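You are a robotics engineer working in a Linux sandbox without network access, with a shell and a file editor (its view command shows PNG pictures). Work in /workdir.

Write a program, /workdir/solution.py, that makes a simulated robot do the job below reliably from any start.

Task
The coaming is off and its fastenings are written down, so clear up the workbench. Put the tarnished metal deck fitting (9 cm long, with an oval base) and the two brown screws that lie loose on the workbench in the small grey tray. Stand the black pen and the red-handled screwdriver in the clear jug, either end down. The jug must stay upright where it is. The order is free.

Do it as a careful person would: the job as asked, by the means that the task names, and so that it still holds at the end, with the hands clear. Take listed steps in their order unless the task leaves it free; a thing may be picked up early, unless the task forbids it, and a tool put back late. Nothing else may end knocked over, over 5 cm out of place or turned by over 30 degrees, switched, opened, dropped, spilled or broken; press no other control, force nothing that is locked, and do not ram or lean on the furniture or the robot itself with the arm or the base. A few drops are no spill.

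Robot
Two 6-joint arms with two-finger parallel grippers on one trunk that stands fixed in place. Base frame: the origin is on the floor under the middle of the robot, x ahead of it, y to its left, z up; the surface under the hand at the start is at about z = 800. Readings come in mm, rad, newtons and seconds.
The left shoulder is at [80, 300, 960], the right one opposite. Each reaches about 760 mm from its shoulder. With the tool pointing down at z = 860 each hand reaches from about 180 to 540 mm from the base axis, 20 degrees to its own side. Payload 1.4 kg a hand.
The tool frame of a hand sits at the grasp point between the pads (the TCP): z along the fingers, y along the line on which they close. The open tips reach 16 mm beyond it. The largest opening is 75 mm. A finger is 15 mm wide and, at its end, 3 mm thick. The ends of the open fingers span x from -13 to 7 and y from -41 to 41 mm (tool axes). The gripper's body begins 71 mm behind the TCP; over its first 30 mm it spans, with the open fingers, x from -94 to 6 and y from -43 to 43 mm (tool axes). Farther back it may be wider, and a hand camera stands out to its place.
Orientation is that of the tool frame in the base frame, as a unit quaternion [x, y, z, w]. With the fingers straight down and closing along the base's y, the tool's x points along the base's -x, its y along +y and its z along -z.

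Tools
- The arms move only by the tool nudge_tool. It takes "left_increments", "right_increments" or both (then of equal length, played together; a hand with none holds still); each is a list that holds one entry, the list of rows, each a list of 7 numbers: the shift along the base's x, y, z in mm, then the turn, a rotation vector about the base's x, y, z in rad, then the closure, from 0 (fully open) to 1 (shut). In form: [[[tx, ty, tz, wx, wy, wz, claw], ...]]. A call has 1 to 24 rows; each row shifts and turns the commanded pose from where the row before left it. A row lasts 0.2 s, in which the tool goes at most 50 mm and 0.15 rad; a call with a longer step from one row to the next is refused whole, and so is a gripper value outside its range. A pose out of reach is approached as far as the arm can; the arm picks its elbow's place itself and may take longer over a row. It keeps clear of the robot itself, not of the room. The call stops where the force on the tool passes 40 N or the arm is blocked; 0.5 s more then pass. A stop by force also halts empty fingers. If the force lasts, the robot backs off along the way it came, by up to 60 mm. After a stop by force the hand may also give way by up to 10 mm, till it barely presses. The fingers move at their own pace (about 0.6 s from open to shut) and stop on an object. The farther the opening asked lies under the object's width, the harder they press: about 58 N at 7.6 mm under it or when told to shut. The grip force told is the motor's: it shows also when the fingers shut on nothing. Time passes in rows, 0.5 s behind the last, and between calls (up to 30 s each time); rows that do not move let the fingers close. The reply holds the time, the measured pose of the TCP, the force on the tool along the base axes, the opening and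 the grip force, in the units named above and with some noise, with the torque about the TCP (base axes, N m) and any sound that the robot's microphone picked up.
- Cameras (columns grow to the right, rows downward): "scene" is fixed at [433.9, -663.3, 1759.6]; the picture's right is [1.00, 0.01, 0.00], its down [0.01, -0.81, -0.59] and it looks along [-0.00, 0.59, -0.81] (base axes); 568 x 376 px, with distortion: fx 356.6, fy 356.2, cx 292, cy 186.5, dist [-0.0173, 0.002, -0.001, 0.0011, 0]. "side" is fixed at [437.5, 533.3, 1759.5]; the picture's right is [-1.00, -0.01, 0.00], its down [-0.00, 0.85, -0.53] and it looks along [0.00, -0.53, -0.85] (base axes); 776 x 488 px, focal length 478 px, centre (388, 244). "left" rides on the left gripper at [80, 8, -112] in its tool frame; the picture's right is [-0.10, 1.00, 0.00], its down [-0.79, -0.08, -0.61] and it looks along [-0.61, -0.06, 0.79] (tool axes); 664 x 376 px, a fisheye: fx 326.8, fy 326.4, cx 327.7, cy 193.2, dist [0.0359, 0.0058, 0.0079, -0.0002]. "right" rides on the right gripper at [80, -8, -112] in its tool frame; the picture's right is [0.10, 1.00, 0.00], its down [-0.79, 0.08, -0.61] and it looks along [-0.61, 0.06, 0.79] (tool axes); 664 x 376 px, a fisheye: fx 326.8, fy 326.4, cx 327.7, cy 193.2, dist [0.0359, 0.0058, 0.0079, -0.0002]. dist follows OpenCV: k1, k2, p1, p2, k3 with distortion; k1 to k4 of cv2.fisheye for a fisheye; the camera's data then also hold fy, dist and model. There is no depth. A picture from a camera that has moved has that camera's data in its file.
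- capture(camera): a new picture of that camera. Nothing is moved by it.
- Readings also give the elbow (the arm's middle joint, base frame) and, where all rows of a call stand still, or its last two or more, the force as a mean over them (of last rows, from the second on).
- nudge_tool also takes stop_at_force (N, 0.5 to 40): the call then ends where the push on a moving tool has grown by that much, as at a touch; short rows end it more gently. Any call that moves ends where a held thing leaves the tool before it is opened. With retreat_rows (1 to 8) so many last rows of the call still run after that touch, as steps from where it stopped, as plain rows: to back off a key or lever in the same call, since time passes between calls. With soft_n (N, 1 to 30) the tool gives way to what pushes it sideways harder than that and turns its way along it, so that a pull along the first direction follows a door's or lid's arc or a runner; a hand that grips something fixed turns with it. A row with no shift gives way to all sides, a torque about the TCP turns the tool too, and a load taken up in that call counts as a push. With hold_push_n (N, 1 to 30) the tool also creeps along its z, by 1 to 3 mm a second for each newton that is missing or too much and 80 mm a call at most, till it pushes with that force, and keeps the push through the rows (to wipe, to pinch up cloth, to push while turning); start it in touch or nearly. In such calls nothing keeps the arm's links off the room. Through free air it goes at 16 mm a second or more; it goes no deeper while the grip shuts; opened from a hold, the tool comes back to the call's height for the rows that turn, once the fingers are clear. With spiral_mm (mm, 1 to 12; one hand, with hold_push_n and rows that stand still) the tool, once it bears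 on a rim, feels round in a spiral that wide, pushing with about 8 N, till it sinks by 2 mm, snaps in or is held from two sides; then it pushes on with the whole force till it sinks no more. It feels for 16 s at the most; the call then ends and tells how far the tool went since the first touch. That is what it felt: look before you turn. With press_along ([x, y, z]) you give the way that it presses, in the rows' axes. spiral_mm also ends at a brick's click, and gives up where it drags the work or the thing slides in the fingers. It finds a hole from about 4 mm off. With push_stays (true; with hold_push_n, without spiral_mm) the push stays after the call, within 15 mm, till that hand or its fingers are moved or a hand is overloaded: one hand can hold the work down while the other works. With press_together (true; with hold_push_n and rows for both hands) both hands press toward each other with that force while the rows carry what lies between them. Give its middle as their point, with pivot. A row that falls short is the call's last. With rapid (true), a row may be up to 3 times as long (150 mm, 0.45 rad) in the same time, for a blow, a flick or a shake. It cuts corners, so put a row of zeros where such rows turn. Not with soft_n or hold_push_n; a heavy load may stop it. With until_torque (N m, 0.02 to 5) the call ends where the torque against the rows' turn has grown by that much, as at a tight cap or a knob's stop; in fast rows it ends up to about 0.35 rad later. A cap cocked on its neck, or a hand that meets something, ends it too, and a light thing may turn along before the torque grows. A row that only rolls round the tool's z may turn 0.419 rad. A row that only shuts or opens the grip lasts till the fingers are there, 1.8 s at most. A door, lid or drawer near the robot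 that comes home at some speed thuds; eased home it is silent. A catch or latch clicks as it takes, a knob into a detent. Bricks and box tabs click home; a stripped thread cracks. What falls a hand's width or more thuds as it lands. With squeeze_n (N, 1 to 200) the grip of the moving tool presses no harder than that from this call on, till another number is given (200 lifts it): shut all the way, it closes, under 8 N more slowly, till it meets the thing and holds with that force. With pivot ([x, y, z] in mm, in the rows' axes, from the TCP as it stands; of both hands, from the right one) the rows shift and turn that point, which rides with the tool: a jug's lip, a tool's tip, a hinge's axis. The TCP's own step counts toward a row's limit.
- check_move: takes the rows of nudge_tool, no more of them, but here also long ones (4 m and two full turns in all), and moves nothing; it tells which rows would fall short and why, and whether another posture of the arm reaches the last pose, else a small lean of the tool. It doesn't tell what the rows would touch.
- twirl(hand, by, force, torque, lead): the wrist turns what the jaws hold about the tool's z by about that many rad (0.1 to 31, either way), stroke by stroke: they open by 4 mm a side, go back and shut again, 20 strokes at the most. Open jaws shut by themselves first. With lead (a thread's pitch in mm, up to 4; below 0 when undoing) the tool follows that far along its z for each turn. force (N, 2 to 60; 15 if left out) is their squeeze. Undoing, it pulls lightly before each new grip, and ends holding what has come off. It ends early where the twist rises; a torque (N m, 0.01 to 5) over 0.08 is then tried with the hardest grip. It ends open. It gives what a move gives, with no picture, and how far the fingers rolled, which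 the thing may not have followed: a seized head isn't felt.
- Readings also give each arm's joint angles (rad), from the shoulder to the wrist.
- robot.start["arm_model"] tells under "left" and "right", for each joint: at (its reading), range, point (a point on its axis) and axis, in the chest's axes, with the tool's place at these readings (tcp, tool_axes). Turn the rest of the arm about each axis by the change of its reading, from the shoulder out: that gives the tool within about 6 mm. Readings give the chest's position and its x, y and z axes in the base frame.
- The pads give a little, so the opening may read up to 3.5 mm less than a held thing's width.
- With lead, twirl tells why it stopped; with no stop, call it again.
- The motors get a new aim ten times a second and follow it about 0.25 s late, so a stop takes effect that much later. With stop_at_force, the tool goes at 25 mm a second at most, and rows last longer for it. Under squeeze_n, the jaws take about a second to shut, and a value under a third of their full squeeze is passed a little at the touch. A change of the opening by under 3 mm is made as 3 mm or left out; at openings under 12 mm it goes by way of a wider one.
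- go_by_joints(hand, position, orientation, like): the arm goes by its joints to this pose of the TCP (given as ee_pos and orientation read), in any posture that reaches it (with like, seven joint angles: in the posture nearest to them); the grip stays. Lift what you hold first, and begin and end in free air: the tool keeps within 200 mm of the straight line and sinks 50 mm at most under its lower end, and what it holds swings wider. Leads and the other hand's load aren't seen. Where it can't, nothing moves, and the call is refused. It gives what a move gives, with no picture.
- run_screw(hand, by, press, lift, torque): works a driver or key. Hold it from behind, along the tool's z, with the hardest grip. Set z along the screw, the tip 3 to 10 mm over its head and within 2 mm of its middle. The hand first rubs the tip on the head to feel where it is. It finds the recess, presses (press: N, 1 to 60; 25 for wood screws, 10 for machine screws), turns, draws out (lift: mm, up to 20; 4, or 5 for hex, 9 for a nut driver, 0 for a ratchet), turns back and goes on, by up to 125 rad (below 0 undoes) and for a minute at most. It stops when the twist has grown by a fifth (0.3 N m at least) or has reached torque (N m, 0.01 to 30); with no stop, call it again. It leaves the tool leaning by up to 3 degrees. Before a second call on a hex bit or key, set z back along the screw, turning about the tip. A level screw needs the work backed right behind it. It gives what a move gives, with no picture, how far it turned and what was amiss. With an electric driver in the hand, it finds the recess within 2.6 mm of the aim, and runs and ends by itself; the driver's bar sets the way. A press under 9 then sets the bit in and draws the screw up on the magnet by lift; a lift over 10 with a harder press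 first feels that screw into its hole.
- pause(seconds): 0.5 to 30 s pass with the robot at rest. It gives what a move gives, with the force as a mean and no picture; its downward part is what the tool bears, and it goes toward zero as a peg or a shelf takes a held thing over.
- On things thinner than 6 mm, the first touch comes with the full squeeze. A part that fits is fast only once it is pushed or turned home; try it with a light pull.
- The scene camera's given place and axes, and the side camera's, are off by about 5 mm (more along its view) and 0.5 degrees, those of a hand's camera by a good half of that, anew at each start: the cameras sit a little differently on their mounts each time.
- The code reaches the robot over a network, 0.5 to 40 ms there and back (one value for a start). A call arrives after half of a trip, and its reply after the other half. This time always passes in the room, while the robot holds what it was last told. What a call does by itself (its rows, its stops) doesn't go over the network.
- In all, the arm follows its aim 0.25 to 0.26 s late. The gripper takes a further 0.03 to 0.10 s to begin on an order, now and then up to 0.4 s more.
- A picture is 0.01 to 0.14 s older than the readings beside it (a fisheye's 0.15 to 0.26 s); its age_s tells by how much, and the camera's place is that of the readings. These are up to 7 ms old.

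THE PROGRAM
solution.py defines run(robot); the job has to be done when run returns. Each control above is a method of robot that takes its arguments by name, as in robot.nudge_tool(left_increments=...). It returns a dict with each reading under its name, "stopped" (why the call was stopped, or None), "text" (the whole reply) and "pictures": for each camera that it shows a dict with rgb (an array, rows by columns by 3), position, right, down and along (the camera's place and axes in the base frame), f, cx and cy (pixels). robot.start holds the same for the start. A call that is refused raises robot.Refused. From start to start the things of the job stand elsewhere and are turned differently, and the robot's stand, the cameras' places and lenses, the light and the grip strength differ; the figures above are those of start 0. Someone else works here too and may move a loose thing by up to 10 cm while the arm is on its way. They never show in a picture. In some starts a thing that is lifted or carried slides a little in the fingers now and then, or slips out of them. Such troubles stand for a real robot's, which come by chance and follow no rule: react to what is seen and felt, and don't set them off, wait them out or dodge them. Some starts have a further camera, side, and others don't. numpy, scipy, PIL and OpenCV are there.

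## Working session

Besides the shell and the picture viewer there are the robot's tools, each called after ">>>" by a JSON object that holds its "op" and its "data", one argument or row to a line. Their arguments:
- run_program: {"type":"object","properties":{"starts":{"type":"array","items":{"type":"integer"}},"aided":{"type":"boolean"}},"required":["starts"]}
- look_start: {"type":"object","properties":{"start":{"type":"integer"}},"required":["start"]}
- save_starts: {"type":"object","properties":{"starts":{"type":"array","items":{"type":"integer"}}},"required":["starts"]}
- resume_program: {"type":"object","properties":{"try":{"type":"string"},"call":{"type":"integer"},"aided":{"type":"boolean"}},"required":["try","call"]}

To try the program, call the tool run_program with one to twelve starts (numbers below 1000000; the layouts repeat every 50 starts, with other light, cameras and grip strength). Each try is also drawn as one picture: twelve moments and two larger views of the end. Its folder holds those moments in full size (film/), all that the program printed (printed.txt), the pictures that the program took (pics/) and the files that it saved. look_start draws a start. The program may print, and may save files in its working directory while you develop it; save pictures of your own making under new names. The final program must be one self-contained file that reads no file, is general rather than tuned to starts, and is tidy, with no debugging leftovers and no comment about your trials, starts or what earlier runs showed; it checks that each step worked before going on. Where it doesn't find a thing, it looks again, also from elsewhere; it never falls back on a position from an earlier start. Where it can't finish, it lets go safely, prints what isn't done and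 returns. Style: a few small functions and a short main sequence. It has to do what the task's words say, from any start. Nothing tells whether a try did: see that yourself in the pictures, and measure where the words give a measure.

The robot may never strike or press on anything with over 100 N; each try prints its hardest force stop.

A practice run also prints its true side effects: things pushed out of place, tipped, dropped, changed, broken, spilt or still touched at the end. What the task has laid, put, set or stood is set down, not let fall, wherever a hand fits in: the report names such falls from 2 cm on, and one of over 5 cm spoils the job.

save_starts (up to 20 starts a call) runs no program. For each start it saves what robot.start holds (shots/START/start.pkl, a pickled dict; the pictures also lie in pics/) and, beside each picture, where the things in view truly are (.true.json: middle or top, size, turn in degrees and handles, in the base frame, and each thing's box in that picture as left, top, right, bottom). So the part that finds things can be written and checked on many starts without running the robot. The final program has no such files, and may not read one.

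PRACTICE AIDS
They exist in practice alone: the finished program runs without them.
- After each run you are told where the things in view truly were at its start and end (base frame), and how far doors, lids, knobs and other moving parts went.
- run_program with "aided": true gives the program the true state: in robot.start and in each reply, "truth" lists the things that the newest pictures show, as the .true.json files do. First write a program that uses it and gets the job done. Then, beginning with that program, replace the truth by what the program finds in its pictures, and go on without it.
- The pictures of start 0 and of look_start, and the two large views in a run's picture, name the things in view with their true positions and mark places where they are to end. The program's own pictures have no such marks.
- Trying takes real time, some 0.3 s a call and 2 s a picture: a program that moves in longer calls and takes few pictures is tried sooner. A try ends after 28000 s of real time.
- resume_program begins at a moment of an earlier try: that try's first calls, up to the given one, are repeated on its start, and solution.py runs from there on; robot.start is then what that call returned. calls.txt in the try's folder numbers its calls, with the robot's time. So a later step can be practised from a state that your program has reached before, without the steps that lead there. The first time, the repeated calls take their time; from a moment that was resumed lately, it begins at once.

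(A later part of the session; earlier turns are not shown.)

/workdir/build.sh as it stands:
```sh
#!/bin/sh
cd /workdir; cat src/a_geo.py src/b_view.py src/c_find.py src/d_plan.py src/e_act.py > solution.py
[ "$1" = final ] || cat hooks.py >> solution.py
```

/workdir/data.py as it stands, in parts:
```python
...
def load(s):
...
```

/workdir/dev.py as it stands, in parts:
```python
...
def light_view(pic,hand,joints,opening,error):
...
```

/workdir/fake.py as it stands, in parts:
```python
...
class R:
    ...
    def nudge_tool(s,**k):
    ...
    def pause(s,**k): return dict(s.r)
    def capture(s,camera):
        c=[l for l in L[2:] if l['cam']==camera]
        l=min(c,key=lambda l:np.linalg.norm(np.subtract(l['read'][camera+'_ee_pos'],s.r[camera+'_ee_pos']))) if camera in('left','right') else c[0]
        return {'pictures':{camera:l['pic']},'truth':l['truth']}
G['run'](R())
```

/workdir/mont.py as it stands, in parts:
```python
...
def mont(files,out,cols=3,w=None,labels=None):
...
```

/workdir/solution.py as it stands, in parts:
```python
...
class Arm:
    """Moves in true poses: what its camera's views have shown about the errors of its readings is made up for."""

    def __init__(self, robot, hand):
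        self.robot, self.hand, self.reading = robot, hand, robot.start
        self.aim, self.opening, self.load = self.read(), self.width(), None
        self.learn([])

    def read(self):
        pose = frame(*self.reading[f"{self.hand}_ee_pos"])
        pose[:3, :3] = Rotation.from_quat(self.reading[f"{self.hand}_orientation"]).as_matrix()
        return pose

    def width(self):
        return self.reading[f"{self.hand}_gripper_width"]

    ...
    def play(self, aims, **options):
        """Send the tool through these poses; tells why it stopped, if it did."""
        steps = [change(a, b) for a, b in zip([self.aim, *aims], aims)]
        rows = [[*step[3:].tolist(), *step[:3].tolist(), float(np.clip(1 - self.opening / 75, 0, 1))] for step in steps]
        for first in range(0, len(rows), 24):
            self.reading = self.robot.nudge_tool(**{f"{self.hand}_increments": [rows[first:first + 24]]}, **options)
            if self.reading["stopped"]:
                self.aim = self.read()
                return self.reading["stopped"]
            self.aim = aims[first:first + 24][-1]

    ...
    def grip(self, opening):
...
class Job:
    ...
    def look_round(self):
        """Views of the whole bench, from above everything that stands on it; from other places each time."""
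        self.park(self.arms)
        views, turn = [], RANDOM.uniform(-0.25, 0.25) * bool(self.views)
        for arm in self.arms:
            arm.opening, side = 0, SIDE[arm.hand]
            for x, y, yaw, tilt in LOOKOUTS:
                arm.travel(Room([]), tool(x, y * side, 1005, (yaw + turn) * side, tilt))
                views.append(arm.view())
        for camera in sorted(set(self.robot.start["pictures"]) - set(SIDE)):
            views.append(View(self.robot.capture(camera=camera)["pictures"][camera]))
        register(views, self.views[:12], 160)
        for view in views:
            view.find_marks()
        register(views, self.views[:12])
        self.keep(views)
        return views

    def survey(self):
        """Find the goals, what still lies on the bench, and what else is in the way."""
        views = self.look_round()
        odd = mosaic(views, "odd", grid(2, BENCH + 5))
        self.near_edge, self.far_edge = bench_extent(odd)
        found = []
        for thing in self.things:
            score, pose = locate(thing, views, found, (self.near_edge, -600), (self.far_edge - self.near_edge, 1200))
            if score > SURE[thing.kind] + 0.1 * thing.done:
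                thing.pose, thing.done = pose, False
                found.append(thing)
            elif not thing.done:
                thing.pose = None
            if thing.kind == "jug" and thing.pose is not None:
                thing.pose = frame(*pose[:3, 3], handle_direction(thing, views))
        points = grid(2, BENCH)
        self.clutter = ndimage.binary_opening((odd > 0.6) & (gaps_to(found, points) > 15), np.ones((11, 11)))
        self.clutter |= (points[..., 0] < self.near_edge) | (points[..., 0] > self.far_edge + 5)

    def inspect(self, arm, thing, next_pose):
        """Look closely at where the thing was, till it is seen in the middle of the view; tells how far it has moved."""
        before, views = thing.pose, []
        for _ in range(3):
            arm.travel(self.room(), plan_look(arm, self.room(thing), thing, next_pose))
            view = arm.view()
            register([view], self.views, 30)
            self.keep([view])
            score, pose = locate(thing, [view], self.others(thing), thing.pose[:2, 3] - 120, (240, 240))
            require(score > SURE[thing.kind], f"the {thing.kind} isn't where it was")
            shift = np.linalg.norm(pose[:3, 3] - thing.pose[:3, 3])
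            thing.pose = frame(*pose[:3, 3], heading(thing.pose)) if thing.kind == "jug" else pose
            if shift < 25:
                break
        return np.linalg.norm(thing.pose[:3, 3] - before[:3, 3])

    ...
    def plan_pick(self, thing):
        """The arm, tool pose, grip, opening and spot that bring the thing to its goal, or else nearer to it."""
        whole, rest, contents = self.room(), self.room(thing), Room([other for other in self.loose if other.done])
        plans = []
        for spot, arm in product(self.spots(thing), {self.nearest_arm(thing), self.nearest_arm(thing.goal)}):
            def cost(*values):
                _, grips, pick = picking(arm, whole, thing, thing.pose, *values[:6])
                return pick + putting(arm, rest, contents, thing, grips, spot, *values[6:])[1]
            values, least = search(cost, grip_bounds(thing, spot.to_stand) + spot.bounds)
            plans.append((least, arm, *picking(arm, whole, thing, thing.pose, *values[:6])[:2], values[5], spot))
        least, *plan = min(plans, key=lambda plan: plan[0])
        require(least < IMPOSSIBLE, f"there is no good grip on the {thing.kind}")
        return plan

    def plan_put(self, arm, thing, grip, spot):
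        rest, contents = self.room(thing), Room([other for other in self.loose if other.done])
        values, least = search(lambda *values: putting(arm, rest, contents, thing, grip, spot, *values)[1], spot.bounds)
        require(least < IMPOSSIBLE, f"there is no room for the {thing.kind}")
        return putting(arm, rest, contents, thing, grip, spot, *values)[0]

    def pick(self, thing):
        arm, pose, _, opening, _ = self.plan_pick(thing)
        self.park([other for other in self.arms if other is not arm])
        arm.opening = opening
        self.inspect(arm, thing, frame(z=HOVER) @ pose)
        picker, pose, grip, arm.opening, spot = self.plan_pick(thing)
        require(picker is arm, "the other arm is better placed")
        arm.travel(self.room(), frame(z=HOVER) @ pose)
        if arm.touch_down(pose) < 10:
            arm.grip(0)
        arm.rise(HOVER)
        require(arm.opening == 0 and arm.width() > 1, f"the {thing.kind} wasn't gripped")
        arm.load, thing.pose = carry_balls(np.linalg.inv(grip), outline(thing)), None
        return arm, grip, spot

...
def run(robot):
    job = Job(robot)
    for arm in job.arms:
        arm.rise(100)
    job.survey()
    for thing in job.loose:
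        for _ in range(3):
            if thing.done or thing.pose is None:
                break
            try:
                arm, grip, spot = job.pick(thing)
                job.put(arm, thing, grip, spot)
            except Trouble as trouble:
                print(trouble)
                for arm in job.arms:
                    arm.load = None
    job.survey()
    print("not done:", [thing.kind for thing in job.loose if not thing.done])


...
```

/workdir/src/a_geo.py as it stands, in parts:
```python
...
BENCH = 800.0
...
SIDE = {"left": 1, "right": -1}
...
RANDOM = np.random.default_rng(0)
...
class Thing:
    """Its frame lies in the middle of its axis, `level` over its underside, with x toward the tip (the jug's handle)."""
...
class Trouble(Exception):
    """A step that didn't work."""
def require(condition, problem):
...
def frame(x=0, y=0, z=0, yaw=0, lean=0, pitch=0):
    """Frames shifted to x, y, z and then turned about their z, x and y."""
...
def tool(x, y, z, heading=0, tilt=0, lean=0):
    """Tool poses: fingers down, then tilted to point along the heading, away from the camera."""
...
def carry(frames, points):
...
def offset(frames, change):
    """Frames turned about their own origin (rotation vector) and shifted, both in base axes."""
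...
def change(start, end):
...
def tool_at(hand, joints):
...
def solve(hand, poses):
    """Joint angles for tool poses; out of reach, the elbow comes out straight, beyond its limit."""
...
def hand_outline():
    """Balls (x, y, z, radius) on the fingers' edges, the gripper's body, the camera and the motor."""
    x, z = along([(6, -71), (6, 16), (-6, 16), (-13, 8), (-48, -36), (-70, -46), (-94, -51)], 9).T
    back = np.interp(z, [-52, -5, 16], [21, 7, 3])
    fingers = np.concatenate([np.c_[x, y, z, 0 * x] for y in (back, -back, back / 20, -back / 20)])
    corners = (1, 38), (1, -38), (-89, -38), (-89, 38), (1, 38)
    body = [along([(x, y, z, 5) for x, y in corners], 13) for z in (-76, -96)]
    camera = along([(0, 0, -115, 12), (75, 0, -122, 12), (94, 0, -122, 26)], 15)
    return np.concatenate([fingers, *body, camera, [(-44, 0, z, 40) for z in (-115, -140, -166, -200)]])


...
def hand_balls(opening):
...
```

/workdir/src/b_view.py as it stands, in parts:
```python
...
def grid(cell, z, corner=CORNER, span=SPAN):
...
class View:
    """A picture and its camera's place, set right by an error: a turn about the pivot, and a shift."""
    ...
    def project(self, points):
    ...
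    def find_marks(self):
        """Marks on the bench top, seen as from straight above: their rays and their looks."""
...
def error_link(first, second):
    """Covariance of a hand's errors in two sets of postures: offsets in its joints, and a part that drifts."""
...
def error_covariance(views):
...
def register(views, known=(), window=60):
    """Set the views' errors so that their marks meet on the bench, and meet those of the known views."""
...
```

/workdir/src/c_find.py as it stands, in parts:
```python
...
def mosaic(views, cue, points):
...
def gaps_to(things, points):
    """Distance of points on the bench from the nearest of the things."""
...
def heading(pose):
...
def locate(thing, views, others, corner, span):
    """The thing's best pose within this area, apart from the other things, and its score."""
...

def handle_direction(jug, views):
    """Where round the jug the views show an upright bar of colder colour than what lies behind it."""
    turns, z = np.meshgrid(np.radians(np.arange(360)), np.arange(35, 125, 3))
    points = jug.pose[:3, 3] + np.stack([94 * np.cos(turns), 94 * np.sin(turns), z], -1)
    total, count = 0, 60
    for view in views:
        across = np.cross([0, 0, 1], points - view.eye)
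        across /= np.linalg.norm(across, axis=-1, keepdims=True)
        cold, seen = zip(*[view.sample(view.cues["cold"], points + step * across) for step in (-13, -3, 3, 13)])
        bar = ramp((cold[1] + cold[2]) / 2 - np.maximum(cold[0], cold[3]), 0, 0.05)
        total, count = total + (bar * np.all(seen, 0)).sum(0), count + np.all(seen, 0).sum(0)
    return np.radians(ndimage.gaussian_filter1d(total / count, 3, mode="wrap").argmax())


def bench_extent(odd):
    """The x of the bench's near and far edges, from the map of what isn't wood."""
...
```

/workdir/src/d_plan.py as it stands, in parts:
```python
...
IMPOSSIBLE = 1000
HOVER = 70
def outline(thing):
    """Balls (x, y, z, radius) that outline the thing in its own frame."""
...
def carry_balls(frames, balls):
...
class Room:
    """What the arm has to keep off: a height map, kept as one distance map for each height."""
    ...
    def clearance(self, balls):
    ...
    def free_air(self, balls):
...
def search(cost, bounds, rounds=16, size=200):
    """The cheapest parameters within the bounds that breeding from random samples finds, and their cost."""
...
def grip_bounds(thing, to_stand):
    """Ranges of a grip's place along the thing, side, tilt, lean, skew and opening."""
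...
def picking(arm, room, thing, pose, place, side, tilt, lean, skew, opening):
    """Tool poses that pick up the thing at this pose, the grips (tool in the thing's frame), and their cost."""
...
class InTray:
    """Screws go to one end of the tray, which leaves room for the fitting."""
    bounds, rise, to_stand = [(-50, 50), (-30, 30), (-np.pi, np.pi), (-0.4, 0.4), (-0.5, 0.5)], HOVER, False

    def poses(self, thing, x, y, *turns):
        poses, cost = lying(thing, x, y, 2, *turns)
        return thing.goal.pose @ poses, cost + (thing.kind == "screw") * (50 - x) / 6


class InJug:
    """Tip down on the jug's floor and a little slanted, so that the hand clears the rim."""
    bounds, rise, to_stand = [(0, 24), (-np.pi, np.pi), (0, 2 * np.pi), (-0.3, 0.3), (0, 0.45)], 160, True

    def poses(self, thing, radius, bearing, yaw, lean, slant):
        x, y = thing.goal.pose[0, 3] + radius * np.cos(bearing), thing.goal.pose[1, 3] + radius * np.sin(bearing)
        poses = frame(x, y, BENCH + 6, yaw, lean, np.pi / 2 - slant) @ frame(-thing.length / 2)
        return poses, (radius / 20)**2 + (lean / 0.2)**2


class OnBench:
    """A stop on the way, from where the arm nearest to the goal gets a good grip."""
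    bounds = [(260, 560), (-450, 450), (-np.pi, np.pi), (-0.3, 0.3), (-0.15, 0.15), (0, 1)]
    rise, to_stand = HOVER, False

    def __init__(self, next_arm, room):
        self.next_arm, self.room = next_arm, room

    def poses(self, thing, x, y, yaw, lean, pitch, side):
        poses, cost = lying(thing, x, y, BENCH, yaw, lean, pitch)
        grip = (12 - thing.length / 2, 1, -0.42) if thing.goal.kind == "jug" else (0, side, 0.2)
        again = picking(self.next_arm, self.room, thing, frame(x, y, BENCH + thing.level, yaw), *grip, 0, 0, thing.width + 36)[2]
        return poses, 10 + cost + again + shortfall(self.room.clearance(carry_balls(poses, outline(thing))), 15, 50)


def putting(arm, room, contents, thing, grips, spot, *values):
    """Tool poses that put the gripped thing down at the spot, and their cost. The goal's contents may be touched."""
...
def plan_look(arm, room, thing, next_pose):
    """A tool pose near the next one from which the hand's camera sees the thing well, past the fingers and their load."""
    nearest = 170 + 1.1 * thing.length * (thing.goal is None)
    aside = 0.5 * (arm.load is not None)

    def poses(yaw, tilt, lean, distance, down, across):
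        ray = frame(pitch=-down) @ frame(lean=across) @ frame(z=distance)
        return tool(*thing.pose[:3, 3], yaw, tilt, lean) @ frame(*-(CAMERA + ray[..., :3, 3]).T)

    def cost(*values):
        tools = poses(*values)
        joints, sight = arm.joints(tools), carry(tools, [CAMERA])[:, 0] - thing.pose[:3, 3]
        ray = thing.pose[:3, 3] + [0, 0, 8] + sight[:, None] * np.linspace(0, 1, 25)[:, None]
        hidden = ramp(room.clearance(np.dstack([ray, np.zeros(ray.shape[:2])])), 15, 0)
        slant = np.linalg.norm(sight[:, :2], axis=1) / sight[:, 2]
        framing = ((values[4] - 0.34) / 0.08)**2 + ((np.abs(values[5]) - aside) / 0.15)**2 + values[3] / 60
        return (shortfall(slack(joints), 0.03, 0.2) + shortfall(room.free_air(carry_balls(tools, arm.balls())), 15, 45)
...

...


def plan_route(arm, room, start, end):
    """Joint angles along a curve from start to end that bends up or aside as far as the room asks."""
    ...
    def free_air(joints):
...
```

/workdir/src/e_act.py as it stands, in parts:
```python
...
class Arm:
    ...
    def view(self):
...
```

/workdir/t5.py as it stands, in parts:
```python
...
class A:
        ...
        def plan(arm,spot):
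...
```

```bash
cd /workdir && cat >> dev.py <<'EOF'
def load_run(d):
    V,T,F=pickle.load(open(f'runs/{d}/log.pkl','rb'))[:3]
    return V,T,F
def draw_thing(im,view,kind,pose,col=(0,255,0),s=1):
    L,W={'tray':(130,90),'jug':(120,120),'screw':(37,10),'fitting':(86,35),'pen':(132,12),'screwdriver':(133,26)}[kind]
    b=outline(Thing(kind,L,W,0))
    if kind in('tray','jug'): pts=b[::6,:3]
    else: pts=np.array([(-L/2,-W/2,0),(L/2,-W/2,0),(L/2,W/2,0),(-L/2,W/2,0),(L/2+6,0,0)])
    for p in view.project(carry(pose,pts)): cv2.circle(im,tuple(int(x) for x in (p+.5)*s),1,col,-1)
EOF
cat > s1.py <<'EOF'
from dev import *
import sys
ims=[];labs=[]
for a in sys.argv[1:]:
    d,idx=a.split(':');V,T,F=load_run(d)
    for i in map(int,idx.split(',')):
        v=light_view(*V[i]);im=V[i][0]['rgb'][...,::-1].copy()
        for k,ids,(sc,pose),_,_ in F:
            if ids==[i]: draw_thing(im,v,k,pose)
        ims.append(im);labs.append(f'{d} v{i}')
mont(ims,'v/a.png',cols=2,labels=labs)
EOF
python3 s1.py 009_start0:13,16,20,24 009_start2:21,24,28,29
```

```text
(no output)
```

View /workdir/v/a.png

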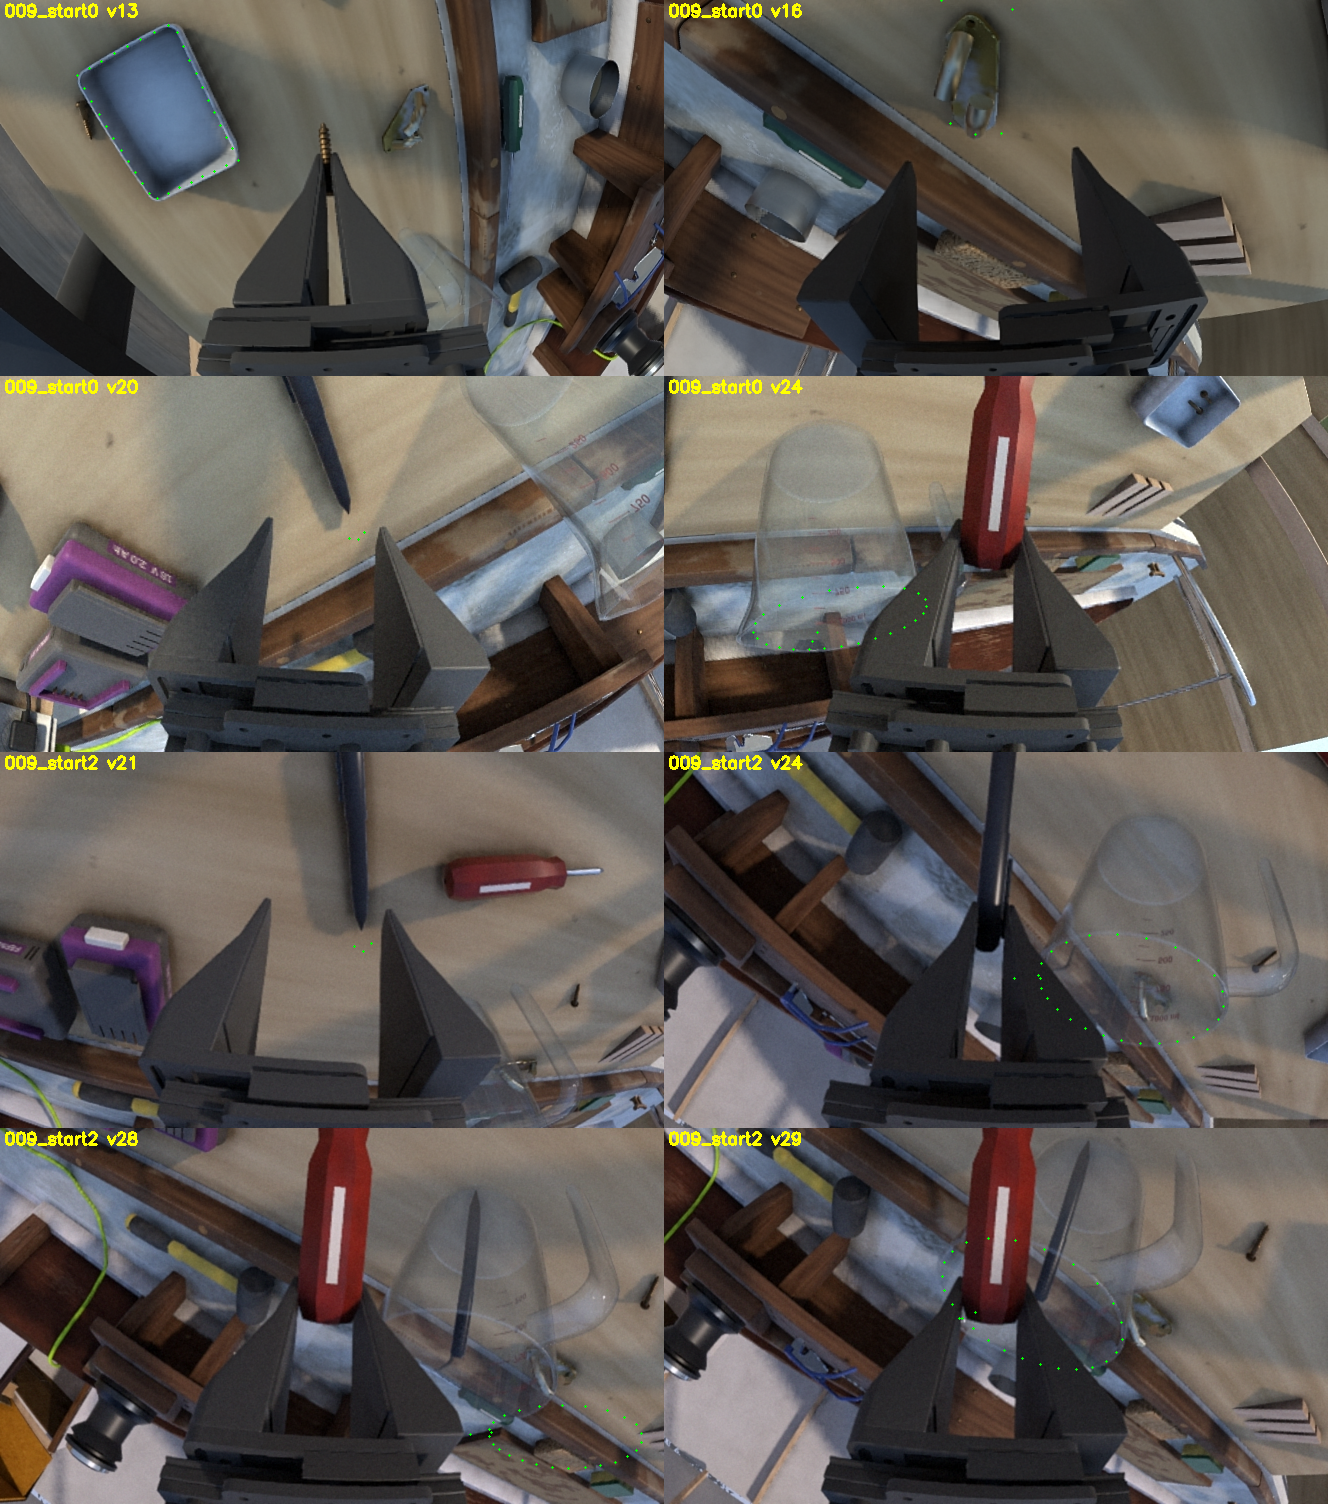

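```bash
cd /workdir && cat > probe3.py <<'EOF'
def run(robot):
    h='right';S={'r':robot.start}
    def read(): 
        T=np.eye(4);T[:3,3]=S['r'][h+'_ee_pos'];T[:3,:3]=Rotation.from_quat(S['r'][h+'_orientation']).as_matrix();return T
    S['aim']=read()
    def play(aims,claw=0.5,tag='',**kw):
        rows=[]
        for a in aims:
            c=change(S['aim'],a);rows.append([*c[3:].tolist(),*c[:3].tolist(),claw]);S['aim']=a
        S['r']=robot.nudge_tool(**{h+'_increments':[rows]},**kw);c=change(S['aim'],read())
        print(tag,'t',S['r']['time_s'],'at',read()[:3,3].round(1),'lag',c[3:].round(1),np.degrees(c[:3]).round(1),'F',S['r'][h+'_ft_force'],S['r']['stopped'])
    def line(T,n,**kw):
        c=change(S['aim'],T);A=S['aim'];play([offset(A,c*t) for t in np.linspace(0,1,n+1)[1:]],**kw)
    for x,y,tilt,N in ((380,-480,0,2),(600,-250,0.6,2),(500,-230,-0.0,4)):
        line(frame(z=900-S['aim'][2,3])@S['aim'],4,tag='up')
        H=tool(x,y,880,np.arctan2(y+300,x-60),tilt)
        line(frame(z=20)@H,16,tag='go');line(frame(z=-40)@H,4,tag='down')
        S['aim']=read();line(frame(z=-44)@H,1,tag='fix')
        for i in range(3):
            play([S['aim']]*6,tag='push',hold_push_n=N,press_along=[0,0,-1])
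            if i==2 and N==2 and tilt==0: print(S['r']['text'])
        play([S['aim']]*3,tag='still')
        line(frame(z=40)@S['aim'],3,tag='lift')
        S['aim']=read()
    play([S['aim']]*3,claw=1,tag='shut');print(S['r'][h+'_gripper_width'])
EOF
cat src/a_geo.py probe3.py > solution.py
```

```text
(no output)
```

>>> {"op": "run_program", "data": {
  "starts": [0],
  "aided": true
}}

```text
start 0: the program ran to its end; ended at 45 s after 28 calls; force stops 0; side effects: none; picture: runs/010_start0/film.png
truly, at the start (base frame, mm): red screwdriver middle [463.0, -376.0, 813.0], turned -88.0 degrees; measuring jug middle [609.0, -3.0, 872.0], turned 96.0 degrees; black pen middle [584.0, -155.0, 806.0], turned 165.0 degrees; old bronze screw middle [432.0, 45.0, 805.0], turned 44.0 degrees; screw tray middle [431.0, 309.0, 816.0], turned 89.0 degrees; old bronze screw middle [362.0, 337.0, 805.0], turned 71.0 degrees; fairlead middle [644.0, 199.0, 820.0], turned -139.0 degrees; wooden wedge middle [620.0, 390.0, 809.0], turned -180.0 degrees; spare pack release button middle [523.0, -340.0, 825.0], slid to -0.0 (shut 0.0, open 4.0); wooden wedge middle [620.0, 436.0, 809.0], turned -180.0 degrees; battery charger middle [610.0, -485.0, 824.0], turned 90.0 degrees; battery charger plug middle [595.0, -648.0, 875.0], turned -180.0 degrees; wooden wedge middle [620.0, 482.0, 809.0], turned -180.0 degrees; battery charger cord middle [608.0, -607.0, 811.0]; battery pack middle [580.0, -340.0, 822.0], turned 180.0 degrees; aft toe rail middle [738.0, 343.0, 819.0], turned 90.0 degrees
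truly, at the end (base frame, mm): red screwdriver middle [463.0, -376.0, 813.0], turned -88.0 degrees; measuring jug middle [609.0, -3.0, 872.0], turned 96.0 degrees; black pen middle [584.0, -155.0, 806.0], turned 165.0 degrees; old bronze screw middle [432.0, 45.0, 805.0], turned 44.0 degrees; screw tray middle [431.0, 309.0, 816.0], turned 89.0 degrees; old bronze screw middle [362.0, 337.0, 805.0], turned 71.0 degrees; fairlead middle [644.0, 199.0, 820.0], turned -139.0 degrees; spare pack release button middle [523.0, -340.0, 825.0], slid to -0.0 (shut 0.0, open 4.0); battery pack middle [580.0, -340.0, 822.0], turned 180.0 degrees; wooden wedge middle [620.0, 390.0, 809.0], turned -180.0 degrees; forward toe rail middle [738.0, -302.0, 819.0], turned 90.0 degrees; wooden wedge middle [620.0, 436.0, 809.0], turned -180.0 degrees; battery charger middle [610.0, -485.0, 824.0], turned 90.0 degrees; wooden wedge middle [620.0, 482.0, 809.0], turned -180.0 degrees; rubber mallet middle [845.0, -340.0, 825.0], turned 93.0 degrees; aft toe rail middle [738.0, 343.0, 819.0], turned 90.0 degrees
truly, parts that move: spare pack release button slides from 0 (shut) to 4 (open) mm: -0 at the start, -0 to -0 on the way, -0 at the end
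8, 4.91]
right_wrist_torque: [0.11, -0.04, 0.04]
right_gripper_width: 38.0
right_grip_force: 0.1
right_joint angles: [-0.513, 0.668, 0.0, 1.592, 0.878, 1.571, -0.002]
right_elbow: [220.0, -390.1, 1167.0]
right joints allow a turn about the tool's z of: [2.094, -2.094]
chest position: [-0.0, 0.2, 960.0]
chest axes: [[1.0, 0.0, 0.0001], [0.0, 1.0, -0.0001], [-0.0001, 0.0001, 1.0]]
still t 13.6 at [ 380.4 -480.4  816.8] lag [  0.4  -0.4 -19.2] [-0.1 -0.2  0. ] F [1.0, -0.5, 4.9] None
lift t 14.7 at [ 375.6 -477.3  839.6] lag [ -4.4   2.7 -36.4] [0.7 1.2 0. ] F [-0.3, -0.7, -2.2] None
up t 16.0 at [ 376.7 -477.   899.8] lag [ 1.1  0.3 -0.2] [0.  0.1 0. ] F [-1.1, 0.4, -2.5] None
go t 19.8 at [ 598.6 -253.   909.1] lag [-1.4 -3.   9.1] [ 0.5 -0.4 -0.3] F [-7.0, -0.7, -0.8] None
down t 21.1 at [ 603.  -252.9  854. ] lag [ 3.  -2.9 14. ] [ 0.6 -1.4 -0.3] F [4.3, 1.4, 1.5] None
fix t 21.9 at [ 598.8 -250.7  834.5] lag [-1.2 -0.7 -1.5] [-0.1  0.3 -0. ] F [2.4, -0.3, 1.0] None
push t 23.6 at [ 600.5 -250.2  819.2] lag [  0.5  -0.2 -16.8] [-0.1  0.   0.1] F [0.0, -1.0, 1.3] None
push t 25.3 at [ 600.1 -250.3  815.5] lag [  0.1  -0.3 -20.5] [-0.1  0.   0.1] F [-1.5, -1.0, 4.0] None
push t 27.1 at [ 600.1 -250.4  815.4] lag [  0.1  -0.4 -20.6] [-0.2  0.  -0.1] F [-2.0, -0.9, 4.0] None
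still t 28.2 at [ 600.1 -250.4  815.4] lag [  0.1  -0.4 -20.6] [-0.2  0.  -0.1] F [-1.6, -0.8, 5.1] None
lift t 29.3 at [ 593.9 -252.4  827.5] lag [ -6.1  -2.4 -48.5] [-0.3  1.8  0. ] F [3.0, 0.7, -3.4] None
up t 30.7 at [ 594.9 -251.6  899. ] lag [ 1.   0.8 -1. ] [-0.  -0.1  0.1] F [1.8, 0.2, -3.2] None
go t 34.4 at [ 504.  -228.4  915.8] lag [ 4.   1.6 15.8] [ 0.4 -1.9  0. ] F [4.8, 1.1, 2.1] None
down t 35.7 at [ 502.7 -227.5  850.8] lag [ 2.7  2.5 10.8] [ 0.3 -1.   0. ] F [9.0, 1.0, 0.4] None
fix t 36.5 at [ 502.6 -228.2  843.2] lag [2.6 1.8 7.2] [ 0.1 -1.1  0. ] F [3.1, -0.6, 2.1] None
push t 38.2 at [ 502.6 -227.9  827.4] lag [ 2.6  2.1 -8.6] [ 0.1 -0.9  0. ] F [0.1, -0.2, 1.4] None
push t 39.9 at [ 502.8 -228.   816.2] lag [  2.8   2.  -19.8] [ 0.1 -0.9  0. ] F [5.2, 1.5, 4.8] None
push t 41.7 at [ 502.8 -228.1  816. ] lag [  2.8   1.9 -20. ] [ 0.1 -1.   0. ] F [6.1, 1.1, 5.6] None
still t 42.8 at [ 502.8 -228.1  816. ] lag [  2.8   1.9 -20. ] [ 0.1 -1.   0. ] F [5.5, 1.2, 5.5] None
lift t 43.9 at [ 498.3 -228.6  834.1] lag [ -1.7   1.4 -41.9] [-0.2  0.7  0. ] F [5.7, 0.8, -2.5] None
shut t 45.3 at [ 498.4 -228.8  833.9] lag [ 0.1 -0.2 -0.2] [0. 0. 0.] F [-0.1, 0.0, -2.5] None
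0.0
```

```bash
cd /workdir && cat > src/e_act.py <<'EOF'


# ---------------------------------------------------------------- one arm

class Arm:
    """Moves in true poses: what its camera's views have shown about the errors of its readings is made up for."""

    def __init__(self, robot, hand):
        self.robot, self.hand, self.reading = robot, hand, robot.start
        self.aim, self.opening, self.load, self.grip = self.read(), self.width(), None, None
        self.learn([])

    def read(self):
        pose = frame(*self.reading[f"{self.hand}_ee_pos"])
        pose[:3, :3] = Rotation.from_quat(self.reading[f"{self.hand}_orientation"]).as_matrix()
        return pose

    def width(self):
        return self.reading[f"{self.hand}_gripper_width"]

    def holds(self):
        return self.opening == 0 and self.width() > 1.2

    def learn(self, views):
        own = [view for view in views if view.hand == self.hand]
        self.postures = np.reshape([view.joints for view in own], (-1, 6))
        self.weights = np.linalg.solve(error_covariance(own), np.ravel([view.error for view in own])) if own else []

    def errors(self, joints):
        return (error_link(joints.reshape(-1, 6), self.postures) @ self.weights).reshape(joints.shape)

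    def joints(self, poses):
        return solve(self.hand, offset(poses, -self.errors(solve(self.hand, poses))))

    def poses(self, joints):
        return offset(tool_at(self.hand, joints), self.errors(joints))

    def pose(self):
        return self.poses(solve(self.hand, self.read()))

    def balls(self):
        if self.load is None:
            return hand_balls(self.opening)
        return np.r_[hand_balls(self.width()), carry_balls(np.linalg.inv(self.grip), outline(self.load))]

    def play(self, aims, **options):
        """Send the tool through these poses, as its readings have them."""
        closure = float(np.clip(1 - self.opening / 75, 0, 1))
        for first in range(0, len(aims), 24):
            part = aims[first:first + 24]
            rows = [[*np.roll(change(a, b), 3).tolist(), closure] for a, b in zip([self.aim, *part], part)]
            self.reading = self.robot.nudge_tool(**{f"{self.hand}_increments": [rows]}, **options)
            self.aim = self.read() if self.reading["stopped"] else part[-1]
            require(not self.reading["stopped"], self.reading["stopped"])

    def follow(self, corners, pace):
        """Go through the corners in even rows of at most `pace` mm."""
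        corners = [self.aim, *corners]
        steps = np.array([change(a, b) for a, b in zip(corners, corners[1:])])
        lengths = np.maximum(350 * np.linalg.norm(steps[:, :3], axis=1), np.linalg.norm(steps[:, 3:], axis=1))
        marks = np.r_[0, np.cumsum(lengths + 1e-6)]
        places = np.interp(np.linspace(0, marks[-1], int(marks[-1] / pace) + 2)[1:], marks, range(len(marks)))
        legs = np.ceil(places).astype(int) - 1
        self.play([offset(corners[leg], steps[leg] * (place - leg)) for leg, place in zip(legs, places)])

    def travel(self, room, pose):
        self.follow(tool_at(self.hand, plan_route(self, room, solve(self.hand, self.aim), self.joints(pose))), 35)

    def touch_down(self, pose):
        """Go straight down till something is touched near this pose; tells how far above the pose that was."""
        for height in (35, 12):
            self.follow([tool_at(self.hand, self.joints(frame(z=height) @ pose))], 14)
            self.aim = self.read()  # the next move makes up for the arm's lag
        for _ in range(4):
            self.play([self.aim] * 5, hold_push_n=3, press_along=[0, 0, -1])
            sunk, self.aim = self.aim[2, 3] - self.read()[2, 3], self.read()
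            height = self.pose()[2, 3] - pose[2, 3]
            if sunk < 3 or height < -10:
                break
        return height

    def set_fingers(self, opening):
        self.opening = opening
        self.play([self.aim] * 3)

    def rise(self, height):
        self.follow([frame(z=height + 15) @ self.aim], 16)
        self.aim = self.read()

    def view(self):
        self.reading = self.robot.pause(seconds=0.5)
        joints = solve(self.hand, self.read())
        picture = self.robot.capture(camera=self.hand)["pictures"][self.hand]
        return View(picture, self.hand, joints, self.width(), self.errors(joints))


# ---------------------------------------------------------------- the job

SURE = {"tray": 0.4, "screwdriver": 0.55, "jug": 0.25, "pen": 0.17, "fitting": 0.25, "screw": 0.28}  # least scores
LOOKOUTS = (470, 330, -1.05, 0.35), (450, 170, -0.26, 0.25), (300, 100, -0.44, 0.04), (270, 290, 0, 0), (290, 440, 0, 0)


class Job:
    def __init__(self, robot):
        self.robot, self.views, self.clutter = robot, [], False
        self.arms = [Arm(robot, hand) for hand in SIDE]
        tray, jug = Thing("tray", 130, 90, 0), Thing("jug", 120, 120, 0)
        self.loose = [Thing("screw", 37, 10, 4, tray), Thing("screw", 37, 10, 4, tray), Thing("fitting", 86, 35, 3, tray),
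                      Thing("pen", 132, 12, 5.5, jug), Thing("screwdriver", 133, 26, 13, jug)]
        self.things = [tray, jug, *self.loose]

    def others(self, thing=None):
        return [other for other in self.things if other is not thing and other.pose is not None and not other.done]

    def room(self, without=None):
        return Room(self.others(without), self.clutter)

    def nearest_arm(self, thing):
        return min(self.arms, key=lambda arm: abs(thing.pose[1, 3] - 300 * SIDE[arm.hand]))

    def park(self, arms):
        for arm in arms:
            pose = tool(290, 440 * SIDE[arm.hand], 1005)
            if np.linalg.norm(arm.pose()[:3, 3] - pose[:3, 3]) > 40:
                arm.travel(self.room(), pose)

    def keep(self, views):
        self.views += views
        for arm in self.arms:
            arm.learn(self.views)

    def look_round(self):
        """Views of the whole bench, from above everything that stands on it; from other places each time."""
        self.park(self.arms)
        views, turn = [], RANDOM.uniform(-0.25, 0.25) * bool(self.views)
        for arm in self.arms:
            arm.opening, side = 0, SIDE[arm.hand]
            for x, y, yaw, tilt in LOOKOUTS:
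                arm.travel(Room([]), tool(x, y * side, 1005, (yaw + turn) * side, tilt))
                views.append(arm.view())
        for camera in sorted(set(self.robot.start["pictures"]) - set(SIDE)):
            views.append(View(self.robot.capture(camera=camera)["pictures"][camera]))
        register(views, self.views[:12], 160)
        for view in views:
            view.find_marks()
        register(views, self.views[:12])
        self.keep(views)
        return views

    def on_bench(self, centre, reach):
        """The corner and span of the part of the bench within reach of the centre."""
        low, high = np.clip([np.subtract(centre, reach), np.add(centre, reach)], *self.bench)
        return low, np.maximum(high - low, 4)

    def survey(self):
        """Find the goals, what still lies on the bench, and what else is in the way."""
        views = self.look_round()
        odd = mosaic(views, "odd", grid(2, BENCH + 5))
        near, far = bench_extent(odd)
        self.bench, found = [(near, -600), (far, 600)], []
        for thing in sorted(self.things, key=lambda thing: (thing.done, list(SURE).index(thing.kind))):
            score, pose = locate(thing, views, found, *self.on_bench((0, 0), 1000))
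            if score > SURE[thing.kind] + 0.1 * thing.done:
                turn = handle_direction(pose, views) if thing.kind == "jug" else heading(pose)
                thing.pose, thing.done = frame(*pose[:3, 3], turn), False
                found.append(thing)
            elif not thing.done:
                thing.pose = None
        points = grid(2, BENCH)
        self.clutter = ndimage.binary_opening((odd > 0.6) & (gaps_to(found, points) > 15), np.ones((11, 11)))
        self.clutter |= (points[..., 0] < near) | (points[..., 0] > far + 5)

    def inspect(self, arm, thing, next_pose):
        """Look closely at where the thing was, and after it if it has been moved, till it is seen where expected."""
        for _ in range(3):
            arm.travel(self.room(), plan_look(arm, self.room(thing), thing, next_pose))
            view = arm.view()
            register([view], self.views, 30)
            self.keep([view])
            area = self.on_bench(thing.pose[:2, 3], 20 if thing.kind == "jug" else 125)
            score, pose = locate(thing, [view], self.others(thing), *area)
            require(score > SURE[thing.kind], f"the {thing.kind} isn't where it was")
            shift = np.linalg.norm(pose[:3, 3] - thing.pose[:3, 3])
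            thing.pose = frame(*pose[:3, 3], heading(thing.pose if thing.kind == "jug" else pose))
            if shift < 15:
                return
        raise Trouble(f"the {thing.kind} can't be made out")

    def stopover(self, thing):
        return OnBench(self.nearest_arm(thing.goal), self.room(thing))

    def plan_pick(self, thing, arms):
        """The arm, tool pose, grip, opening and spot that bring the thing to its goal, or else nearer to it."""
        whole, rest, contents = self.room(), self.room(thing), Room([other for other in self.loose if other.done])
        plans = []
        for spot, arm in product([InJug() if thing.goal.kind == "jug" else InTray(), self.stopover(thing)], arms):
            def cost(*values):
                _, grips, pick = picking(arm, whole, thing, thing.pose, *values[:6])
                return pick + putting(arm, rest, contents, thing, grips, spot, *values[6:])[1]
            values, least = search(cost, grip_bounds(thing, spot.to_stand) + spot.bounds)
            plans.append((least, arm, *picking(arm, whole, thing, thing.pose, *values[:6])[:2], values[5], spot))
        least, *plan = min(plans, key=lambda plan: plan[0])
        require(least < IMPOSSIBLE, f"there is no good grip on the {thing.kind}")
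        return plan

    def plan_put(self, arm, spot):
        thing, rest, contents = arm.load, self.room(), Room([other for other in self.loose if other.done])
        values, least = search(lambda *values: putting(arm, rest, contents, thing, arm.grip, spot, *values)[1], spot.bounds)
        require(least < IMPOSSIBLE, f"there is no room for the {thing.kind}")
        return putting(arm, rest, contents, thing, arm.grip, spot, *values)[0]

    def pick(self, thing):
        """Take the thing; tells with which arm, and the spot that the grip is meant for."""
        arm, pose, *_ = self.plan_pick(thing, {self.nearest_arm(thing), self.nearest_arm(thing.goal)})
        self.park([other for other in self.arms if other is not arm])
        arm.opening = 75
        self.inspect(arm, thing, frame(z=HOVER) @ pose)
        _, pose, arm.grip, arm.opening, spot = self.plan_pick(thing, [arm])
        arm.travel(self.room(), frame(z=HOVER) @ pose)
        if arm.touch_down(pose) < 9:
            arm.set_fingers(0)
        arm.rise(HOVER)
        require(arm.holds(), f"the {thing.kind} wasn't gripped")
        arm.load, thing.pose = thing, None
        return arm, spot

    def put(self, arm, spot):
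        """Set the arm's load down at the spot, and let go only where it lands about as low as planned."""
        thing = arm.load
        for leeway in (12, 18, 35):
            if spot.is_goal:
                self.inspect(arm, thing.goal, frame(z=spot.rise) @ self.plan_put(arm, spot))
            pose = self.plan_put(arm, spot)
            arm.travel(self.room(), frame(z=spot.rise) @ pose)
            require(arm.holds(), f"the {thing.kind} has slipped out")
            landed = arm.touch_down(pose) < leeway
            if landed:
                arm.set_fingers(arm.width() + 14)
                rest = pose @ np.linalg.inv(arm.grip)
                thing.pose = rest if spot.is_goal else frame(*rest[:2, 3], BENCH + thing.level, heading(rest))
                arm.load, thing.done = None, spot.is_goal
            arm.rise(spot.rise)
            if landed:
                return
        raise Trouble(f"the {thing.kind} can't be set down")

    def free_hands(self):
        for arm in self.arms:
            if arm.load is not None and arm.holds():
                self.put(arm, self.stopover(arm.load))
            arm.load = None

    def stow(self, thing):
        """Bring the thing to its goal, by way of the bench if it needs another grip."""
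        for _ in range(4):
            if thing.done or thing.pose is None or thing.goal.pose is None:
                return
            try:
                self.put(*self.pick(thing))
            except (Trouble, self.robot.Refused) as trouble:
                print(trouble)
                self.free_hands()


def run(robot):
    job = Job(robot)
    for arm in job.arms:
        arm.rise(85)
    job.survey()
    for _ in range(3):
        for thing in job.loose:
            job.stow(thing)
        job.survey()
        if all(thing.done for thing in job.loose):
            return
    print("not done:", [thing.kind for thing in job.loose if not thing.done])
EOF
python3 - <<'EOF'
import re
p='src/d_plan.py';s=open(p).read()
s=s.replace('''bounds, rise, to_stand = [(-50, 50), (-30, 30), (-np.pi, np.pi), (-0.4, 0.4), (-0.5, 0.5)], HOVER, False''','''bounds = [(-50, 50), (-30, 30), (-np.pi, np.pi), (-0.4, 0.4), (-0.5, 0.5)]
    rise, to_stand, is_goal = HOVER, False, True''')
s=s.replace('''bounds, rise, to_stand = [(0, 24), (-np.pi, np.pi), (0, 2 * np.pi), (-0.3, 0.3), (0, 0.45)], 160, True''','''bounds = [(0, 24), (-np.pi, np.pi), (0, 2 * np.pi), (-0.3, 0.3), (0, 0.45)]
    rise, to_stand, is_goal = 160, True, True''')
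s=s.replace('''rise, to_stand = HOVER, False
''','''rise, to_stand, is_goal = HOVER, False, False
''')
s=s.replace("nearest = 170 + 1.1 * thing.length * (thing.goal is None)","nearest = 135 + thing.length * (1 if thing.goal else 1.4)")
s=s.replace("((values[4] - 0.34) / 0.08)**2","((values[4] - 0.38) / 0.06)**2")
open(p,'w').write(s)
p='src/a_geo.py';s=open(p).read()
s=s.replace("(-115, -140, -166, -200)","(-115, -140, -166, -200, -240)")
open(p,'w').write(s)
p='src/c_find.py';s=open(p).read()
s=s.replace("def handle_direction(jug, views):","def handle_direction(pose, views):").replace("points = jug.pose[:3, 3] + np.stack([94","points = pose[:3, 3] + np.stack([94").replace("Where round the jug the views show","Where round the jug at this pose the views show")
open(p,'w').write(s)
EOF
cat > hooks.py <<'EOF'


# ======== dev hooks
import pickle as _pk, time as _tm, traceback as _tb
_LOG, _EV, _S = [], open('events.txt', 'w'), {'known': {}, 'costs': []}
def _say(*a): print('%6.1f' % _S.get('t', 0), *a, file=_EV, flush=True)
def _f(T): return '(%.0f,%.0f|%.0f)' % (*T[:2, 3], np.degrees(np.arctan2(T[1, 0], T[0, 0])))
def _tf(T): return '(%.0f,%.0f,%.0f|h%.0f t%.0f l%.0f)' % (*T[:3, 3], np.degrees(np.arctan2(-T[0, 1], T[1, 1])), np.degrees(np.arctan2(-T[2, 0], -T[2, 2])), np.degrees(np.arcsin(T[2, 1])))
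_NAMES = {'tray': 'screw tray', 'jug': 'measuring jug', 'screw': 'old bronze screw', 'fitting': 'fairlead', 'pen': 'black pen', 'screwdriver': 'red screwdriver'}
def _near(kind, near):
    c = [t for t in _S.get('truth') or [] if t['name'] == _NAMES[kind]]
    return min(c, key=lambda t: np.linalg.norm(np.subtract(t['centre'], near[:3, 3]))) if c else None
def _true(kind, near):
    t = _near(kind, near)
    if not t: return ''
    a = np.radians(t['yaw']); p = np.array(t['centre'][:2]) - 16 * (kind == 'jug') * np.array([np.cos(a), np.sin(a)])
    per = 360 if kind in ('pen', 'screwdriver') else 180
    return 'off(%.0f,%.0f,%.0f) z%.0f' % (*(near[:2, 3] - p), (kind != 'jug') * ((np.degrees(np.arctan2(near[1, 0], near[0, 0]) - a) + 180 * (kind == 'pen') + per / 2) % per - per / 2), t['centre'][2])
def _moves(truth):
    K = _S['known']
    for t in truth or []:
        old = K.setdefault(t['name'], [])
        if 'centre' not in t: continue
        d = [np.linalg.norm(np.subtract(t['centre'], c)) for c in old]
        if d and min(d) > 4 and len(old) >= sum(u['name'] == t['name'] for u in truth) and _S.get('t', 0) > 45:
            _say('   MOVED', t['name'], np.round(t['centre']), 'by %.0f' % min(d))
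        if not d or min(d) > 4: old.append(t['centre'])
class _Robot:
    def __init__(s, r): s.r, s.start, s.Refused = r, r.start, r.Refused; _moves(r.start.get('truth'))
    def __getattr__(s, n):
        def call(**k):
            r = getattr(s.r, n)(**k)
            if 'time_s' in r: _S['t'] = r['time_s']
            if n == 'capture': _S['truth'] = r.get('truth'); _moves(_S['truth'])
            if r.get('stopped'): _say('STOPPED', r['stopped'])
            for line in r.get('text', '').split('\n'):
                if any(w in line for w in ('sound', 'thud', 'short', 'reach', 'click', 'heard')): _say('TEXT', line[:200])
            return r
        return call
def _wrap(owner, name, after):
    old = owner[name] if isinstance(owner, dict) else getattr(owner, name)
    def new(*a, **k):
        try: r = old(*a, **k)
        except Trouble as e:
            if not getattr(e, 'said', 0): _say('TROUBLE', name, e); e.said = 1
            raise
        after(r, *a); return r
    if isinstance(owner, dict): owner[name] = new
    else: setattr(owner, name, new)
_vi = View.__init__
def _view_init(s, *a, **k):
    _vi(s, *a, **k); s.args = a[:4]; s.truth = _S.get('truth'); s.t = _S.get('t'); s.guess = s.error; s.held = None; _LOG.append(s)
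View.__init__ = _view_init
def _av(v, arm):
    if arm.load is not None:
        v.held = (arm.load.kind, arm.grip, arm.read())
        P = arm.pose() @ np.linalg.inv(arm.grip); t = _near(arm.load.kind, P)
        if t: _say('  held v%d' % _LOG.index(v), arm.load.kind, 'w', arm.width(), 'true centre in planned frame', carry(np.linalg.inv(P), [t['centre']])[0].round())
_wrap(Arm, 'view', _av)
_FINDS = []
def _loc(r, th, views, others, *a):
    _FINDS.append((th.kind, [_LOG.index(v) for v in views], r, [(o.kind, o.pose) for o in others], a))
    e = views[0].error - views[0].guess
    _say('find', th.kind, 'v%d' % _LOG.index(views[0]), '%.2f' % r[0], _f(r[1]), 'done' if th.done else _true(th.kind, r[1]), 'reg %.1fdeg %.1fmm' % (np.degrees(np.linalg.norm(e[:3])), np.linalg.norm(e[3:])) if len(views) == 1 else '')
_wrap(globals(), 'locate', _loc)
_wrap(globals(), 'search', lambda r, *a: _S['costs'].append(round(float(r[1]), 1)))
def _pp(r, job, th, arms): _say('plan_pick', th.kind, r[0].hand, _tf(r[1]), 'open %.0f' % r[3], type(r[4]).__name__, _S['costs'][-2 * len(arms):]); _S['costs'] = []
_wrap(Job, 'plan_pick', _pp)
_wrap(Job, 'plan_put', lambda r, job, arm, spot: _say('plan_put', type(spot).__name__, _tf(r), _S['costs'][-1], 'clear %.0f' % job.room().clearance(carry_balls(r, hand_balls(arm.load.width + 10)))))
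_wrap(Arm, 'touch_down', lambda r, arm, pose: _say('  touch high %.1f' % r, 'miss', change(pose, arm.pose())[3:5].round(1), np.degrees(change(pose, arm.pose())[:3]).round(1), 'Fz', arm.reading[arm.hand + '_ft_force'][2], 'w', arm.width()))
_wrap(Arm, 'set_fingers', lambda r, arm, o: _say('  grip %.0f -> w %.1f f %.0f' % (o, arm.width(), arm.reading[arm.hand + '_grip_force'])))
_wrap(Arm, 'rise', lambda r, arm, h: _say('  rose w %.1f z %.0f' % (arm.width(), arm.pose()[2, 3])))
def _fo(r, arm, *a):
    c = change(arm.aim, arm.read())
    if np.linalg.norm(c[3:]) > 32 or np.linalg.norm(c[:3]) > 0.08: _say('  LAG', c[3:].round(), np.degrees(c[:3]).round())
_wrap(Arm, 'follow', _fo)
def _pr(r, arm, room, *a):
    fr = room.free_air(carry_balls(arm.poses(r), arm.balls()))
    if fr.min() < 15: _say('  route free %.0f (%.0f,%.0f)' % (fr.min(), fr[0], fr[-1]))
_wrap(globals(), 'plan_route', _pr)
for _n in ('pick', 'put', 'survey', 'inspect', 'park'): _wrap(Job, _n, lambda *a: None)
_run = run
def run(robot):
    t0 = _tm.process_time()
    try: _run(_Robot(robot))
    finally:
        _say('end cpu %.0f' % (_tm.process_time() - t0))
        _pk.dump(([(*(list(v.args) + [None, None, 0])[:4], v.error) if len(v.args) > 1 else (v.args[0], None, None, 0, v.error) for v in _LOG], [(v.t, v.truth, v.held) for v in _LOG], _FINDS), open('log.pkl', 'wb'))
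EOF
./build.sh; cat fake.py; timeout 500 python3 fake.py 2>&1 | tail -20
```

```text
# crude offline stand-in: perfect arm, replays the nearest logged picture; only to catch crashes
import pickle,sys,os,numpy as np
os.makedirs('/tmp/fk',exist_ok=True)
L=pickle.load(open('runs/007_start50/log.pkl','rb'));st=pickle.load(open('shots/0/start.pkl','rb'))
src=open('solution.py').read();os.chdir('/tmp/fk');G={};exec(compile(src,'solution.py','exec'),G)
Rot=G['Rotation']
class R:
    start=st;Refused=Exception
    def __init__(s): s.r={k:v for k,v in st.items()};s.r['stopped']=None;s.r['text']=''
    def nudge_tool(s,**k):
        for h in('left','right'):
            for row in k.get(h+'_increments',[[]])[0]:
                assert np.linalg.norm(row[:3])<=50 and np.linalg.norm(row[3:6])<=.15
                s.r[h+'_ee_pos']=np.add(s.r[h+'_ee_pos'],row[:3]);s.r[h+'_orientation']=(Rot.from_rotvec(row[3:6])*Rot.from_quat(s.r[h+'_orientation'])).as_quat();s.r[h+'_gripper_width']=max(75*(1-row[6]),5)
        return dict(s.r)
    def pause(s,**k): return dict(s.r)
    def capture(s,camera):
        c=[l for l in L[2:] if l['cam']==camera]
        l=min(c,key=lambda l:np.linalg.norm(np.subtract(l['read'][camera+'_ee_pos'],s.r[camera+'_ee_pos']))) if camera in('left','right') else c[0]
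        return {'pictures':{camera:l['pic']},'truth':l['truth']}
G['run'](R())
```

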